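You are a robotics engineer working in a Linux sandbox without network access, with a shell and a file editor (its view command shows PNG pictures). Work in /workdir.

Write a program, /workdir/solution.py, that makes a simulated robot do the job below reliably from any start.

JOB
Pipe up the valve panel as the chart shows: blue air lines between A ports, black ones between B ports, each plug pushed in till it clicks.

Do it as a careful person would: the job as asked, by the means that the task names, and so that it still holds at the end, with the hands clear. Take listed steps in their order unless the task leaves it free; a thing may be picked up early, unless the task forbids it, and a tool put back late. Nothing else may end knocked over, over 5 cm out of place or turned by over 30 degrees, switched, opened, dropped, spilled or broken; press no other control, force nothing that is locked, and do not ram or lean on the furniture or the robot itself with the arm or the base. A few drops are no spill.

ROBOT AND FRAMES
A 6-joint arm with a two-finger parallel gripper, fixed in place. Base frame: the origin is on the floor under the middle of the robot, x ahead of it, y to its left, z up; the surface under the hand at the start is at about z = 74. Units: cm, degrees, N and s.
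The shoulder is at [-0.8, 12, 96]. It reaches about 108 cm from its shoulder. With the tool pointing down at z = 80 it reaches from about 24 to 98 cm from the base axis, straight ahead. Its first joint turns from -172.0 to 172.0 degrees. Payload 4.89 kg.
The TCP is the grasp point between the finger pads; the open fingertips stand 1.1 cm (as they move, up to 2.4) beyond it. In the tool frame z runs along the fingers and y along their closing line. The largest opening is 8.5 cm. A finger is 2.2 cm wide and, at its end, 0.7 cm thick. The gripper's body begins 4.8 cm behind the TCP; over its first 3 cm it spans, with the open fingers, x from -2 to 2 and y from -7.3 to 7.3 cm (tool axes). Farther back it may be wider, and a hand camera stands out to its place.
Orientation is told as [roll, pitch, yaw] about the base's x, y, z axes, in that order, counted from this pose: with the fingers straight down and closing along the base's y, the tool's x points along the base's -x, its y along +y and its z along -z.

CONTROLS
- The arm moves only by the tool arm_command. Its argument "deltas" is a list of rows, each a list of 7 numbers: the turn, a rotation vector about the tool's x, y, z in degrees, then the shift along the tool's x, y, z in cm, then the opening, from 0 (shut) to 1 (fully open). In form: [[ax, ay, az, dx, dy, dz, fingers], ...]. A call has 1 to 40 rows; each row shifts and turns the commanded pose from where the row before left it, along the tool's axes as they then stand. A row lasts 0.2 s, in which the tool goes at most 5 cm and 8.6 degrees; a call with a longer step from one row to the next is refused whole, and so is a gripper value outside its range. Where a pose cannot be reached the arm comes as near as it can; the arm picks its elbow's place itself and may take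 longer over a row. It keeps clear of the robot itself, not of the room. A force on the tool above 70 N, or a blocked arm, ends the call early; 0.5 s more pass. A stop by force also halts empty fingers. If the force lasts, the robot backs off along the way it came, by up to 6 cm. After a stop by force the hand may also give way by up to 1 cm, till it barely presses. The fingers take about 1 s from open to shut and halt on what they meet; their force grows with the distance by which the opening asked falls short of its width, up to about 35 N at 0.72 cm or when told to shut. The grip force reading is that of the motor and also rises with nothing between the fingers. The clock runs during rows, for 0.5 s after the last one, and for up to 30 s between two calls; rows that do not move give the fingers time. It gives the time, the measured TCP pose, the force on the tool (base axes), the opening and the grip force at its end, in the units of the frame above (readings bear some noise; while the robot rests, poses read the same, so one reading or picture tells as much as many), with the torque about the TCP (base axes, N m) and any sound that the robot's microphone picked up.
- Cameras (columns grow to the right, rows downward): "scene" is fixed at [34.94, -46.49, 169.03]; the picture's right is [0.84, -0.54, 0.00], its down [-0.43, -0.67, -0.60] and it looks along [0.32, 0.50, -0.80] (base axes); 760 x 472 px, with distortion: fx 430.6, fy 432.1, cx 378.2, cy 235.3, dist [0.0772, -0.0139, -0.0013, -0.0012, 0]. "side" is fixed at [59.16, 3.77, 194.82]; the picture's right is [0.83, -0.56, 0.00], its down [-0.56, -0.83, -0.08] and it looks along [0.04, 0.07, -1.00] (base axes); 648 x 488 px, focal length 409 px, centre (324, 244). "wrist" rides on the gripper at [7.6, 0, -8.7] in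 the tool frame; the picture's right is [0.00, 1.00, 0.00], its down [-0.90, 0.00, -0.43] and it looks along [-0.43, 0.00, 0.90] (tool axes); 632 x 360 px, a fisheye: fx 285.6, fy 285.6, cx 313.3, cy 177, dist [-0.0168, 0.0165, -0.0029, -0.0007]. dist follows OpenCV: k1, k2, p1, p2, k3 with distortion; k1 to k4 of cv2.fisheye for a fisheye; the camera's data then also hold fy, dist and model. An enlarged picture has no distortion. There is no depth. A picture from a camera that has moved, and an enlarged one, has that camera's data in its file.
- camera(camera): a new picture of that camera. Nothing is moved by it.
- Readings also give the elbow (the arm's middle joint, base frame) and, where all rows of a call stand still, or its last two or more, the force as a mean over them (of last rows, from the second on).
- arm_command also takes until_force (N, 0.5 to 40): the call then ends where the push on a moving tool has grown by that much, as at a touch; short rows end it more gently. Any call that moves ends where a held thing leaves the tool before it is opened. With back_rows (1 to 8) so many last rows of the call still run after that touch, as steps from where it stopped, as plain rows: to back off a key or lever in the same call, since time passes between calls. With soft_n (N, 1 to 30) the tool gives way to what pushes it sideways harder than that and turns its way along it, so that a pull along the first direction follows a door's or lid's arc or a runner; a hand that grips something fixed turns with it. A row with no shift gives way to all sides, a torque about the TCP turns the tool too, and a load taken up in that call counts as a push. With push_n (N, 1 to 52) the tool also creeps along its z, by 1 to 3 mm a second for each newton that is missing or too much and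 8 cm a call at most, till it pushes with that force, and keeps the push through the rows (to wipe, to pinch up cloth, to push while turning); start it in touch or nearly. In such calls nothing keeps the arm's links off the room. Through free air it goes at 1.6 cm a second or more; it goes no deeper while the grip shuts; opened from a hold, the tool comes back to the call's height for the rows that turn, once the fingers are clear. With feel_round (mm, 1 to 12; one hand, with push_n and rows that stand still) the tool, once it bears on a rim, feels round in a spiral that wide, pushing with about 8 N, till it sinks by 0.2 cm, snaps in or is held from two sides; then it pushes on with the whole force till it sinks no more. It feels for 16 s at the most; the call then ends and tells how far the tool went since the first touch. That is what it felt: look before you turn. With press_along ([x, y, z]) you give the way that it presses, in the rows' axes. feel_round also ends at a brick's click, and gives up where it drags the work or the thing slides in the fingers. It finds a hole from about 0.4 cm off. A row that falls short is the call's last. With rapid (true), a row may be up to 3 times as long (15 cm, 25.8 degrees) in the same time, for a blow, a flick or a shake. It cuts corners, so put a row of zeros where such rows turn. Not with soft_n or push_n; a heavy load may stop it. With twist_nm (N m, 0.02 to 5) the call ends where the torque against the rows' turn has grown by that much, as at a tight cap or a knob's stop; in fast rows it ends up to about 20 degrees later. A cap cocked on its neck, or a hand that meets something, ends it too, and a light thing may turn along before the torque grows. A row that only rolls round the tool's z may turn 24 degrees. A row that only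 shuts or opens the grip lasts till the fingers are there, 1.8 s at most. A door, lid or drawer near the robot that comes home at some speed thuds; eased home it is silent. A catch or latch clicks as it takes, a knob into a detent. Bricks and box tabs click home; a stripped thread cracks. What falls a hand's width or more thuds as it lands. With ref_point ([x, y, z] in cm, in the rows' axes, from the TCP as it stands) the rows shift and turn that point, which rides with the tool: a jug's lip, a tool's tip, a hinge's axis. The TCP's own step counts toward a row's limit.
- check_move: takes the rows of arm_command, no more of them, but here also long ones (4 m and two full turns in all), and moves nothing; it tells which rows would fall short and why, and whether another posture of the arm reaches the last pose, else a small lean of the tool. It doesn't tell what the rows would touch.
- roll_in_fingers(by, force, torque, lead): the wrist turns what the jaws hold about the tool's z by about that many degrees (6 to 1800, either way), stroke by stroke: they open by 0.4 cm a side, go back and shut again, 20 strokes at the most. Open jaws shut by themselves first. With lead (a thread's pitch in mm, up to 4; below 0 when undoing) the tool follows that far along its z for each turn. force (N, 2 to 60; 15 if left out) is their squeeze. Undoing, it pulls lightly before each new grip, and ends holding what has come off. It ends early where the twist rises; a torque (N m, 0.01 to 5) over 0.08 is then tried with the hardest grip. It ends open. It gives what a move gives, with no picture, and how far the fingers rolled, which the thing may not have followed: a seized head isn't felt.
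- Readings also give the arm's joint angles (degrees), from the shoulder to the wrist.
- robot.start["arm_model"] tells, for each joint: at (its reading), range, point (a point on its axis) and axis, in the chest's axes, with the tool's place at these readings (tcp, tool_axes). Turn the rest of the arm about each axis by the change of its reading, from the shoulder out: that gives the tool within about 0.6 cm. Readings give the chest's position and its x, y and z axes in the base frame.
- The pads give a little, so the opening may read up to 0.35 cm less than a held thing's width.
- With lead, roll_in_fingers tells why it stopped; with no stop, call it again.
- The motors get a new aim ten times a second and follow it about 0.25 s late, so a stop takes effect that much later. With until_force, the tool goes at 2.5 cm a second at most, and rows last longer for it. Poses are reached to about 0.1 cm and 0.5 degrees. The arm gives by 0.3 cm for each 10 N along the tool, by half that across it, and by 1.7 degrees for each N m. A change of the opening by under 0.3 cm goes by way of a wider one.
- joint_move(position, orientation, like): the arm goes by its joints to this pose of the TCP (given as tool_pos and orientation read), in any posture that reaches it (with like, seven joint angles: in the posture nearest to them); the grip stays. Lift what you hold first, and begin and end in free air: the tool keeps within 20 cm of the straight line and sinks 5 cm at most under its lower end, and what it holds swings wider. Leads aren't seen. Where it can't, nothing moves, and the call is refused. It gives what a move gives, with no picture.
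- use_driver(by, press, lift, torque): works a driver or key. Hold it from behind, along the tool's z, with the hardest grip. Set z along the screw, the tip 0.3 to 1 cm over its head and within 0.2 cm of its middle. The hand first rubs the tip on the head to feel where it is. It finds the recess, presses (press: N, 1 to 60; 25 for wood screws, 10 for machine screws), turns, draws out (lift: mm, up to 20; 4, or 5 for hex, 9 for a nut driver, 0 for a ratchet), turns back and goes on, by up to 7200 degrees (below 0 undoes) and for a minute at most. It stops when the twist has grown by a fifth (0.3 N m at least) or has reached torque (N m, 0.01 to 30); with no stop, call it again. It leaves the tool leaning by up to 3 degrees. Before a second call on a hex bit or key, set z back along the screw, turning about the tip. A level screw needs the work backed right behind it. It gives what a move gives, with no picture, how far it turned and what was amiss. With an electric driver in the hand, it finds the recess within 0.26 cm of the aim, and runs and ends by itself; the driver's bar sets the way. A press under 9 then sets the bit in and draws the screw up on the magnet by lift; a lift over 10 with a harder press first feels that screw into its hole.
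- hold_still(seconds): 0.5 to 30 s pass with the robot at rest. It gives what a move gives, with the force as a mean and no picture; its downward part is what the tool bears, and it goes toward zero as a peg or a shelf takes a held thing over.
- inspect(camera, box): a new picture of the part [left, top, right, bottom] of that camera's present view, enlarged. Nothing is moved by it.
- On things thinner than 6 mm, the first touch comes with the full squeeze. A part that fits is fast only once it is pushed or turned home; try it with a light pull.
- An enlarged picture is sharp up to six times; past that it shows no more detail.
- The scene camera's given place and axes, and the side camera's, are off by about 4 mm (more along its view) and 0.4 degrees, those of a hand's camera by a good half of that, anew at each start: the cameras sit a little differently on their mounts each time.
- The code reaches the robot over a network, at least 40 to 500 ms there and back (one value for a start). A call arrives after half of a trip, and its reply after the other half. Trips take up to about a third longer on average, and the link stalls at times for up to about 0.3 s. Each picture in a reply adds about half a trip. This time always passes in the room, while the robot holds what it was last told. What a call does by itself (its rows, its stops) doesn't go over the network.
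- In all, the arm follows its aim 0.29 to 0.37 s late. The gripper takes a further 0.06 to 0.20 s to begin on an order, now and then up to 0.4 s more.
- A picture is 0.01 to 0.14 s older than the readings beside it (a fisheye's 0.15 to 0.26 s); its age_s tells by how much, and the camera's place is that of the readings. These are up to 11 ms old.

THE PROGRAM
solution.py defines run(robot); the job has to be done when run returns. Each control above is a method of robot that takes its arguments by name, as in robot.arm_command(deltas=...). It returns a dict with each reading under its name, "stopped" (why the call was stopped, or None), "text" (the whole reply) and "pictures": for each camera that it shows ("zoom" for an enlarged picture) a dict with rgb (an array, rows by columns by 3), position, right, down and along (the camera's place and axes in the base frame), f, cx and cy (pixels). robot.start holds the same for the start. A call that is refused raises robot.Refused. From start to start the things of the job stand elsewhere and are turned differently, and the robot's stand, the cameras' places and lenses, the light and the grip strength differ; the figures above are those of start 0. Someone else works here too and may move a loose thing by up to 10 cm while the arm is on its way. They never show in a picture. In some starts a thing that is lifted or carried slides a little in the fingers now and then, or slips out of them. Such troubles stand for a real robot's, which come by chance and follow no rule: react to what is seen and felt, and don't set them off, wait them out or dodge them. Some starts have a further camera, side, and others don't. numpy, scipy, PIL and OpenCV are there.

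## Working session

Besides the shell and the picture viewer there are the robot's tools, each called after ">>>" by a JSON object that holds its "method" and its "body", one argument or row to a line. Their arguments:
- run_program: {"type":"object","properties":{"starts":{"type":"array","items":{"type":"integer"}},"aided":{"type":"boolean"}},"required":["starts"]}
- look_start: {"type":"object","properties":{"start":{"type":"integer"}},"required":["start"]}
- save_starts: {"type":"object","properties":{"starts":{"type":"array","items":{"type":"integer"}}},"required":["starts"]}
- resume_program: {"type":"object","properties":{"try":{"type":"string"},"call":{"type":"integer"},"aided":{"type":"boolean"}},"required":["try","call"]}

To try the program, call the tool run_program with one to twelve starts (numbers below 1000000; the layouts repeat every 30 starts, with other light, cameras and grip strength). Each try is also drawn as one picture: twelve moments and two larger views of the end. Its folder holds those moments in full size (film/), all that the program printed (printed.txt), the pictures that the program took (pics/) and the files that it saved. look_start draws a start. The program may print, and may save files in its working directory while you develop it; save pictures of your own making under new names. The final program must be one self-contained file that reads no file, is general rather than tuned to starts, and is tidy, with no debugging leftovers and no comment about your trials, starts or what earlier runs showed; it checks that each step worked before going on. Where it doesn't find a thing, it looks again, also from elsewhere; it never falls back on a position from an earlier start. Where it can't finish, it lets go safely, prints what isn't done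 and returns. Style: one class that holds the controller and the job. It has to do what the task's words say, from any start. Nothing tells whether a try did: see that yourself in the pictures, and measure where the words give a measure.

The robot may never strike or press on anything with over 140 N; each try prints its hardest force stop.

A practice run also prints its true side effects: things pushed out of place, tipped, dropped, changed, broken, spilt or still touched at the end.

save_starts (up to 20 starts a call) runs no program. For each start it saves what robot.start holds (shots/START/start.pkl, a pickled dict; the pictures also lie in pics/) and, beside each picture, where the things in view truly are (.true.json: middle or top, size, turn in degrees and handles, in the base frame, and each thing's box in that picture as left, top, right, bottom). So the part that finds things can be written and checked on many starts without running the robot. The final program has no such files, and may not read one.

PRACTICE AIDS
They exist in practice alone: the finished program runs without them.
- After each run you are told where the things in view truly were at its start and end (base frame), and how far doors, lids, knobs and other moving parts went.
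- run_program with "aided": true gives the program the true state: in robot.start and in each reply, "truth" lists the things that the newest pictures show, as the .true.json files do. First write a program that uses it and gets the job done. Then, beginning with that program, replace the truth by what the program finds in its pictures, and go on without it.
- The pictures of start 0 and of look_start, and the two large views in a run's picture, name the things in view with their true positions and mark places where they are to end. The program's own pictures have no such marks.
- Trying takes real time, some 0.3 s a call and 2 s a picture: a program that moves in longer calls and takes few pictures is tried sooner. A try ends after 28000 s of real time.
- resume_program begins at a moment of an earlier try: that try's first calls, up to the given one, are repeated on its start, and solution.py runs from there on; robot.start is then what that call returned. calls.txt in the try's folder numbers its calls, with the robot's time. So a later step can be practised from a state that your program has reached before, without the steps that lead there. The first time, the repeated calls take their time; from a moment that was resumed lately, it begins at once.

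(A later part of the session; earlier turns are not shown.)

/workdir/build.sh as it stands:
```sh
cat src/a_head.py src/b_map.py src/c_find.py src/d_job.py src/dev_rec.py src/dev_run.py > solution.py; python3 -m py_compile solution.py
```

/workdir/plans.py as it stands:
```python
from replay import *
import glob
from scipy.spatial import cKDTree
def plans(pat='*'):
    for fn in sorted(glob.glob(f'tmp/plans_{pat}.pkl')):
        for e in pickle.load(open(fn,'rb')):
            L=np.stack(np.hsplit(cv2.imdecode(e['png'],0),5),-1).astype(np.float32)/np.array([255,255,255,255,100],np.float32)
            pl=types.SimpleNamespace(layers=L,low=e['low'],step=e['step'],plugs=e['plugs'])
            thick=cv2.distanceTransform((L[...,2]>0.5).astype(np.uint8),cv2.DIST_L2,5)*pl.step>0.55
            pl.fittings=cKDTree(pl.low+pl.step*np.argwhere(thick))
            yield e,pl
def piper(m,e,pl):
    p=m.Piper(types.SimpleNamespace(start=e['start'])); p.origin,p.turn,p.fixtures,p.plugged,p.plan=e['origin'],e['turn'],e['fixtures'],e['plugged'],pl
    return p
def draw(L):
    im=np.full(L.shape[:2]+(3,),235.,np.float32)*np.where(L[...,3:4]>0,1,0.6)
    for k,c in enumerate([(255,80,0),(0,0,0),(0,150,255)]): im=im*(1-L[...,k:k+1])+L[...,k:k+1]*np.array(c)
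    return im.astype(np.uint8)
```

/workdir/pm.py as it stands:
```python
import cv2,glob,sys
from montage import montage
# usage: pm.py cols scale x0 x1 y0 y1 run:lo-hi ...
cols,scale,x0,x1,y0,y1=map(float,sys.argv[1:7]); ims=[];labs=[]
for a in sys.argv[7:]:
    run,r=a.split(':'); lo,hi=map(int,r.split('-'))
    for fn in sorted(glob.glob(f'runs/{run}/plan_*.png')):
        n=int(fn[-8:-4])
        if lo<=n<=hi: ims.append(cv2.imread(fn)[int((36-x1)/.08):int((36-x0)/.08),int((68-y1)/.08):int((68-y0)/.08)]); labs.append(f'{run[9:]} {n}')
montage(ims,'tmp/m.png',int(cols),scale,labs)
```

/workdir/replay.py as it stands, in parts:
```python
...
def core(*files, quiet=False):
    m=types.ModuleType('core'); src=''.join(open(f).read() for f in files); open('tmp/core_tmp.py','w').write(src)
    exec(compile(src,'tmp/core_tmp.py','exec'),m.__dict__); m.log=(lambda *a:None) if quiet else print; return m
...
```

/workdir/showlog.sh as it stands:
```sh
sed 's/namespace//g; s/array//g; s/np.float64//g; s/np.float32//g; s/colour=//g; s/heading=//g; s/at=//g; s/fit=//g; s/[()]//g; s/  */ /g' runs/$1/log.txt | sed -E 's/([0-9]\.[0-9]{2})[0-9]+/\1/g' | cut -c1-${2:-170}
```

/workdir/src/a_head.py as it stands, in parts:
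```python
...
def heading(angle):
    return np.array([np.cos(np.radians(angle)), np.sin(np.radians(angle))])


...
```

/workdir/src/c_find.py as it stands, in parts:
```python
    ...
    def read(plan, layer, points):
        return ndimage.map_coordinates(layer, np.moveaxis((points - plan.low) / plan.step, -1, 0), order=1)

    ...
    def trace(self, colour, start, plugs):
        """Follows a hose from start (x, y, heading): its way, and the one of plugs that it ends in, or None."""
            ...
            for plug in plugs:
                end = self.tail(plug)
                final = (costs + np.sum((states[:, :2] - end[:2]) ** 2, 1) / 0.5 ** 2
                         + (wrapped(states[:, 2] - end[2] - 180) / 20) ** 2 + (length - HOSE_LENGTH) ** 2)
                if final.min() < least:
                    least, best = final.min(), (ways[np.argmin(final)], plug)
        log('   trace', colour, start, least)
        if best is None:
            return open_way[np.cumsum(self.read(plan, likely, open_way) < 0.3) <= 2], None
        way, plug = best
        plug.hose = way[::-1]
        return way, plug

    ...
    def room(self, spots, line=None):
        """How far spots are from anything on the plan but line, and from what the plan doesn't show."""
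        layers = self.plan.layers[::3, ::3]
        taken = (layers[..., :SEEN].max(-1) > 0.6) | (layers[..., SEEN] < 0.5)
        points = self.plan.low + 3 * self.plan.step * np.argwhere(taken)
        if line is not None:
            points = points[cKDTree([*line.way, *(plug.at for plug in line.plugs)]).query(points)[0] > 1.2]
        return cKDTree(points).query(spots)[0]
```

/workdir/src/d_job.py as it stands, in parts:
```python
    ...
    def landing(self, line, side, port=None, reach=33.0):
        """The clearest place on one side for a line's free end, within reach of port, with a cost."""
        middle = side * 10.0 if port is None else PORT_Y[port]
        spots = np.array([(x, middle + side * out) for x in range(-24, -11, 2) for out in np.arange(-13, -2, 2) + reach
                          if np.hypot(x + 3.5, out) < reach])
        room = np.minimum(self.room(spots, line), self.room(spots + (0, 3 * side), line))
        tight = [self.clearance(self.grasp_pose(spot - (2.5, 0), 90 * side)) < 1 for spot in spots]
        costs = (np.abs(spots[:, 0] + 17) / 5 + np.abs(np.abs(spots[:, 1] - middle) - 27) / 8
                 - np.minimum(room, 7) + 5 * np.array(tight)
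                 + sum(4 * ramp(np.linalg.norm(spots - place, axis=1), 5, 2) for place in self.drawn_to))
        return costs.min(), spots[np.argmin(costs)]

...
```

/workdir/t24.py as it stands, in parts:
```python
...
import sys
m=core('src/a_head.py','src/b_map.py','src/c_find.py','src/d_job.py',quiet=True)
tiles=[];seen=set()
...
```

View /workdir/tmp/m.png

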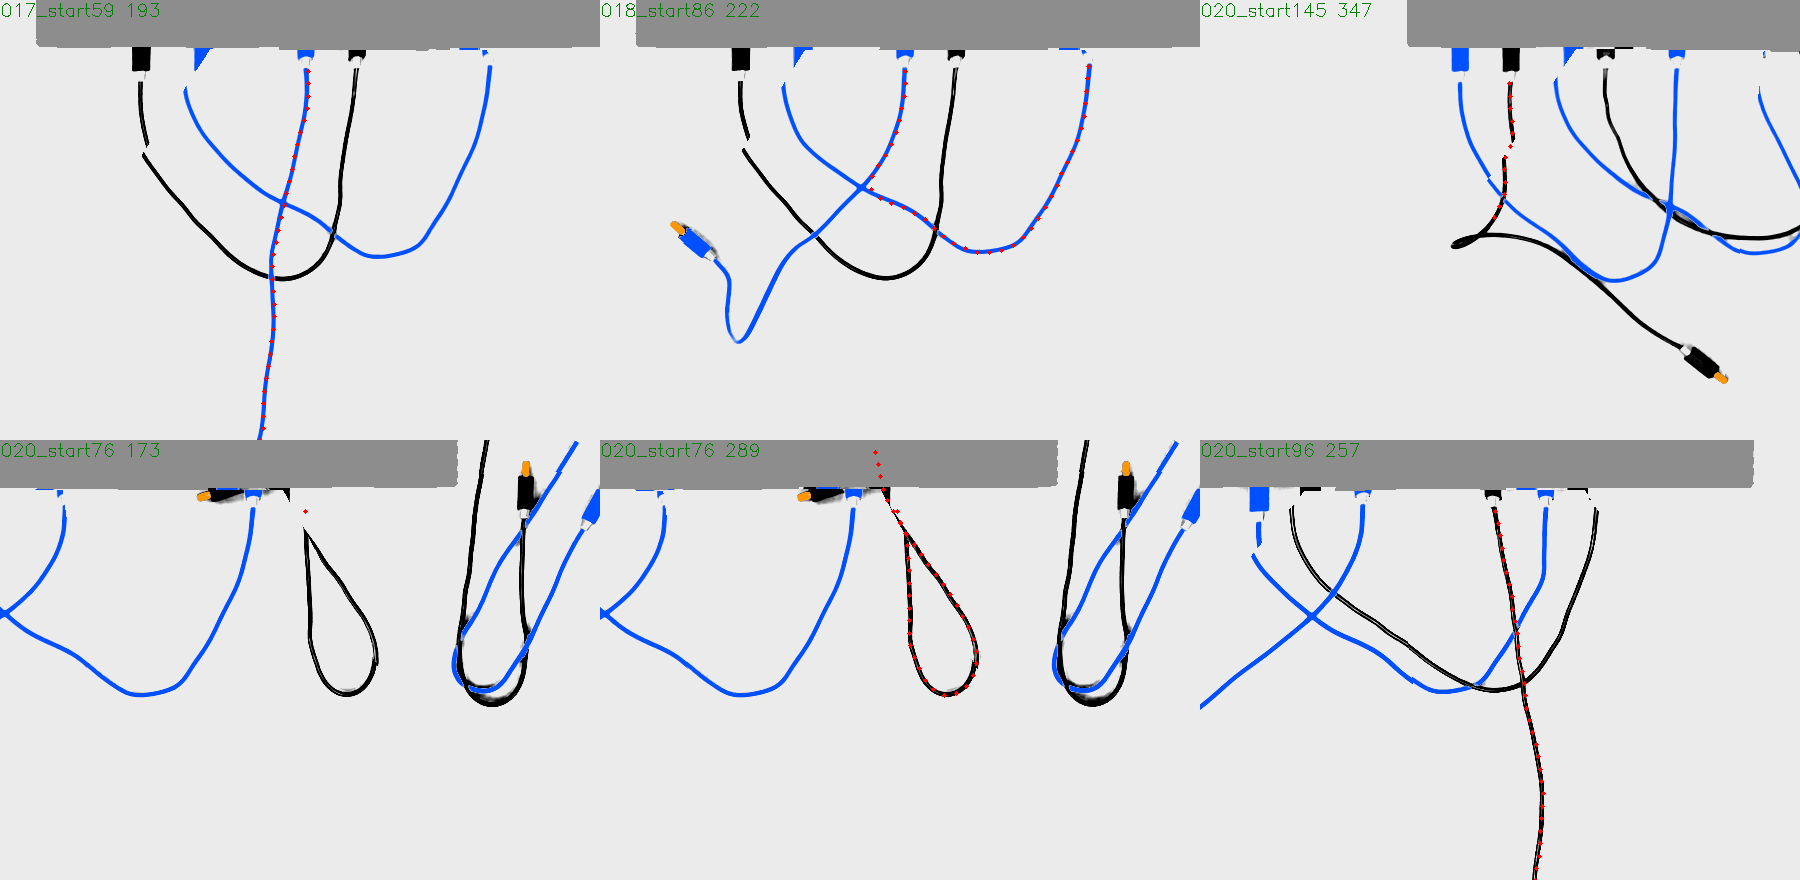

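```bash
cd /workdir && python3 - <<'EOF'
def sub(f, a, b):
    s = open(f).read(); assert s.count(a) == 1, (f, a, s.count(a)); open(f, 'w').write(s.replace(a, b))
sub('src/c_find.py', '''            return open_way[np.cumsum(self.read(plan, likely, open_way) < 0.3) <= 2], None
''', '''            astray = self.read(plan, likely, open_way) < 0.3
            astray[:6] = False    # the bright collar and its surroundings
            return open_way[np.cumsum(astray) <= 2], None
''')
EOF
sh showlog.sh 020_start96 170 | sed -n '/^\[18[0-9]/,/^\[30[0-9]/p' | grep -v -E 'clutter|trace|port '; echo; sh showlog.sh 017_start59 170 | sed -n '/^\[14[0-9]/,/^\[22[0-9]/p' | grep -v -E 'clutter|trace|port '; python3 pm.py 4 0.4 -36 30 -60 60 020_start96:185-300 017_start59:145-215
```

```text
[183 0] options []
[189 0] options [8.9, 0, [ 15.1 , -38.59], 10.4, 0, [ 18.63, -32. ], 16.6, 0, 'hose', 15.5, 1, [ 2.41, -50.33], 14.1, 1, [ 8.17, -46.22], 8.3, 1, 'hose', 18.0, 1, [ 20.77
[196 475] pinch [ -3.53 -46.1 76.57 -28. 0. ] [ -3.47 -46.14 76.49] 0.29 [ 0.03 -0.1 -0.16] 38.3
[196 475] top [ -3.56 -46.23 134.9 0. -20. ]
[200 513] laid [-18. -36.] [-12.7 -36. 112.9 0. 0. ] 0.29
[209 0] options [0.8, 0, [ 14.93, -38.73], 2.5, 0, [ 18.69, -31.97], 8.6, 0, 'hose', 15.6, 1, [-8.29, -8.57], -0.2, 1, [-16.45, -32.61], 8.7, 1, 'hose', 17.9, 1, [ 20.81,
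[209 0] line 7, 11 7 [1.90, 1, 11, [-18. , 1.1], -4.97, -1, 7, [-24. , -28.1]]
[211 0] pick 1, [-16.53, -32.8 ], -104.0, 0.94 [ -16.36 -32.12 76.57 -104. -0. ]
[217 0] pin 1.6 2.44 0.83
[218 551] shut 1.38 [-16.3 -32.17 76.52] [ 0.11 -0.08 -0.08]
[218 551] top [-16.4 -32.24 137.9 0. 0. ]
[222 587] laid [-24. -28.1] [-18.7 -28.1 115.9 0. 0. ] 1.38
[224 0] pin 1.64 2.48 0.83
[224 0] hold -3.55e-15 0.06
[228 596] pre 7 [-1.76 -6.09 79.49 0. 0. ] [-3.46 -6.04 79.42] 1.38
[229 601] push True [-1.58 -6.08 79.5 ] [-0.43 1.27 0.4 ] True
[230 602] pull [-1.62 -6.09 79.46] [5.22 1.42 0.45]
[257 0] mate 7 []
[257 0] costs inf 5.58
[257 0] draw in cost=5.58, grasp=[-22.73, -9.38, 76.57, 8. , 0. ], along=21.0, -172.00 -16.0 -19.36 10.00 99.99
[264 671] pinch [-22.73 -9.38 76.57 8. 0. ] [-22.55 -9.32 76.49] 0.22 [ 0.17 -0.18 -0.28] 38.7
[275 0] mate 7 [[-27.23, -14.52], 91.0, 0.92]
[275 0] costs inf 0.24
[275 0] draw in cost=0.24, grasp=[-23.7 , -23.08, 76.57, -25. , 0. ], along=32.0, 155.00 -16.0 -30.93 13.60 100.0
[281 716] pinch [-23.7 -23.08 76.57 -25. 0. ] [-23.77 -23.13 76.47] 0.26 [0.08 0.3 0.13] 38.3
[288 0] mate 7 [[ -9.15, -30.83], -18.0, 0.90]
[288 0] costs 0.49 0.19
[290 0] pick 1, [ -9.18, -30.79], -19.0, 0.95 [ -9.84 -30.56 76.57 -19. -0. ]
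[294 0] pin 1.76 2.58 0.82
[295 757] shut 1.27 [ -9.88 -30.64 76.51] [-0.09 0.16 -0.06]
[298 0] pin 1.68 2.56 0.88
[298 0] hold 1.28 0.14
[300 765] pre 11 [ -1.82 -22.88 79.47 0. 0. ] [ -3.5 -22.89 79.44] 1.27

[147 0] options [-0.7, 0, [-15.57, 33.45], 15.2, 0, [-9.96, 10.31], 8.3, 0, 'hose']
[147 0] line 0, 4 4 [-5.22, 1, 4, [-24. , 29.4], 0.46, -1, 0, [-24. , 2.9]]
[149 0] pick 0, [-15.5 , 33.57], 69.0, 1.0 [-15.75 32.91 76.57 69. 0. ]
[154 367] shut 1.41 [-15.69 32.93 76.57] [-0.06 0.03 0.11]
[154 367] top [-15.78 32.92 137.9 0. 0. ]
[160 403] laid [-24. 29.4] [-18.7 29.4 115.9 0. 0. ] 1.41
[162 0] hold 1.68 2.54 0.86
[164 408] pre 4 [-1.77 5.46 79.51 0. 0. ] [-3.43 5.44 79.52] 1.41
[165 413] push {'None', 'snap'} [-1.69 5.5 79.52] [-1.8 0.6 0.1] True
[166 414] pull [-1.71 5.5 79.5 ] [ 7.01 0.34 -2.34]
[193 0] mate 4 []
[193 0] costs inf 1.58
[193 0] draw in cost=1.58, grasp=[-30.69, 8.31, 76.57, -8. , 0. ], along=29.0, 172.0 -15.50 26.92 13.94 -100.0
[199 479] pinch [-30.69 8.31 76.57 -8. 0. ] [-30.57 8.36 76.59] 0.27 [ 0.1 0.21 -0.02] 20.5
[206 0] mate 4 [0, [-20.69, 25.81], -168.0, 0.94, hose=[[-18.13, 26.2 ],
 [-17.64, 26.27],
 [-17.14, 26.34],
 [-16.64, 26.37],
 [-16.14, 26.37],
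 [-15.65, 26.31],
 [-15.19, 26.1 ],
 [-14.83, 25.75],
 [-14.58, 25.32],
 [-14.46, 24.84],
 [-14.48, 24.34],
 [-14.6 , 23.85],
 [-14.75, 23.38],
 [-14.94, 22.91],
 [-15.16, 22.46],
 [-15.41, 22.03],
 [-15.69, 21.62],
 [-15.97, 21.2 ],
 [-16.25, 20.79],
 [-16.53, 20.37],
 [-16.81, 19.96],
 [-17.09, 19.54],
 [-17.37, 19.13],
 [-17.62, 18.7 ],
 [-17.84, 18.25],
 [-18.02, 17.78],
 [-18.18, 17.31],
 [-18.33, 16.83],
 [-18.49, 16.36],
 [-18.64, 15.88],
 [-18.8 , 15.4 ],
 [-18.95, 14.93],
 [-19.1 , 14.45],
 [-19.32, 14. ],
 [-19.57, 13.57],
 [-19.82, 13.14],
 [-20.04, 12.69],
 [-20.2 , 12.21],
 [-20.25, 11.72],
 [-20.2 , 11.22],
 [-20.08, 10.73],
 [-19.86, 10.28],
 [-19.55, 9.89],
 [-19.22, 9.52],
 [-18.86, 9.17],
 [-18.45, 8.88],
 [-18.01, 8.64],
 [-17.53, 8.51],
 [-17.04, 8.4 ],
 [-16.55, 8.3 ],
 [-16.06, 8.19],
 [-15.57, 8.09],
 [-15.08, 7.99],
 [-14.59, 7.88],
 [-14.11, 7.78],
 [-13.62, 7.67],
 [-13.13, 7.57],
 [-12.64, 7.47],
 [-12.15, 7.36],
 [-11.67, 7.22],
 [-11.21, 7.02],
 [-10.75, 6.82],
 [-10.3 , 6.61],
 [ -9.83, 6.44],
 [ -9.35, 6.3 ],
 [ -8.87, 6.17],
 [ -8.39, 6.03],
 [ -7.91, 5.89],
 [ -7.43, 5.75],
 [ -6.94, 5.62],
 [ -6.47, 5.44],
 [ -6.02, 5.24],
 [ -5.56, 5.04],
 [ -5.09, 4.87],
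 [ -4.6 , 4.76],
 [ -4.1 , 4.73],
 [ -3.6 , 4.73],
 [ -3.1 , 4.73],
 [ -2.6 , 4.73],
 [ -2.1 , 4.73]]]
[206 0] costs 0.89 0.66
[208 0] pick 0, [-20.71, 25.96], -168.0, 0.96 [-20.03 26.1 76.57 186.43 0. ]
[212 525] shut 1.26 [-20. 26.07 76.55] [ 0.09 0.04 -0.08]
[215 0] hold 1.56 2.46 0.89
[218 538] pre 0 [-1.82 22.97 79.49 0. 0. ] [-3.57 22.96 79.53] 1.26
[219 542] push {'None', 'snap'} [-1.6 22.97 79.37] [-1.1 0.5 -2.2] True
[220 544] pull [-1.63 22.97 79.36] [ 5.26 -1.31 -3.09]
```

View /workdir/tmp/m.png

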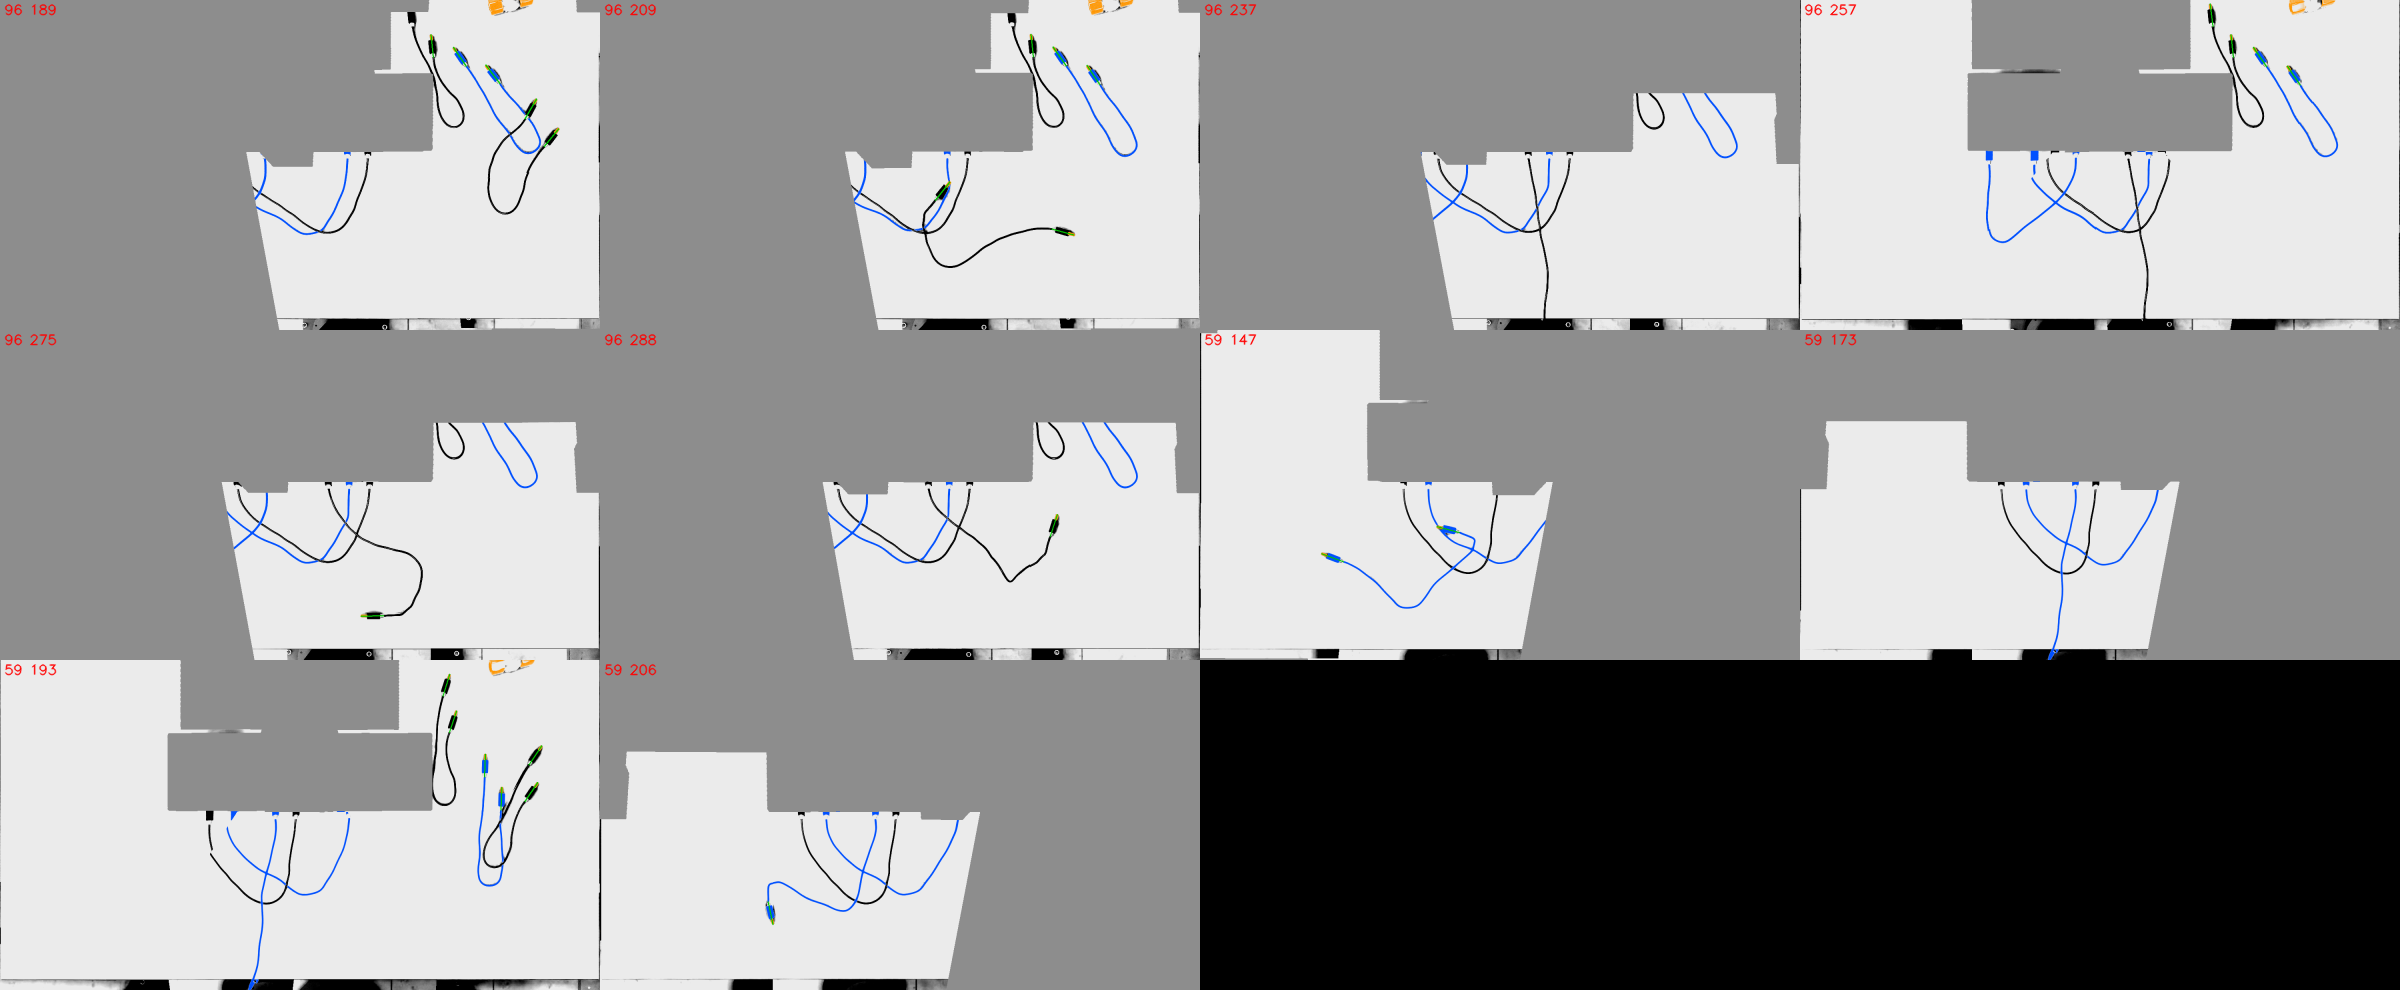

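```bash
cd /workdir && python3 - <<'EOF'
def sub(f, a, b):
    s = open(f).read(); assert s.count(a) == 1, (f, a, s.count(a)); open(f, 'w').write(s.replace(a, b))
sub('src/c_find.py', '''            points = points[cKDTree([*line.way, *(plug.at for plug in line.plugs)]).query(points)[0] > 1.2]
''', '''            ends = [plug.at + ahead * heading(plug.heading) for plug in line.plugs for ahead in (-1, 0, 1, 2)]
            points = points[cKDTree([*line.way, *ends]).query(points)[0] > 1.3]
''')
sub('src/d_job.py', '''        costs = (np.abs(spots[:, 0] + 17) / 5 + np.abs''', '''        costs = ((spots[:, 0] + 17) ** 2 / 18 + np.abs''')
EOF
cat > t25.py <<'EOF'
from plans import *
import sys
m=core('src/a_head.py','src/b_map.py','src/c_find.py','src/d_job.py',quiet=True)
o=core('old/src_020/a_head.py','old/src_020/b_map.py','old/src_020/c_find.py','old/src_020/d_job.py',quiet=True)
for pat,i,port,side in (('020_start96',209,7,-1),('017_start59',147,4,1),('018_start86',47,8,1),('018_start86',116,5,1)):
  for e,pl in plans(pat):
    if e['i']==i:
        for l in e['lines']:
            if l.plugs[0].at[0]<0: print(pat,piper(o,e,pl).landing(l,side,port),piper(m,e,pl).landing(l,side,port))
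for e,pl in plans('020_start76'):
    if e['kind']!='loose' and e['i'] in (173,202,231):
        p=piper(m,e,pl); w,_=p.trace(1,np.r_[e['lines'][0].way[0],180.],[]); print(e['i'],len(w))
EOF
python3 t25.py; sh build.sh
```

```text
020_start96 (np.float64(-4.975), array([-24. , -28.1])) (np.float64(-6.819444444444445), array([-18. , -32.1]))
017_start59 (np.float64(-5.225), array([-24. ,  29.4])) (np.float64(-6.819444444444445), array([-18. ,  31.4]))
018_start86 (np.float64(-5.225), array([-24.,  14.])) (np.float64(-6.819444444444445), array([-18.,  16.]))
018_start86 (np.float64(-5.925), array([-18. ,  21.6])) (np.float64(-6.819444444444445), array([-18. ,  27.6]))
173 79
202 79
231 79
```

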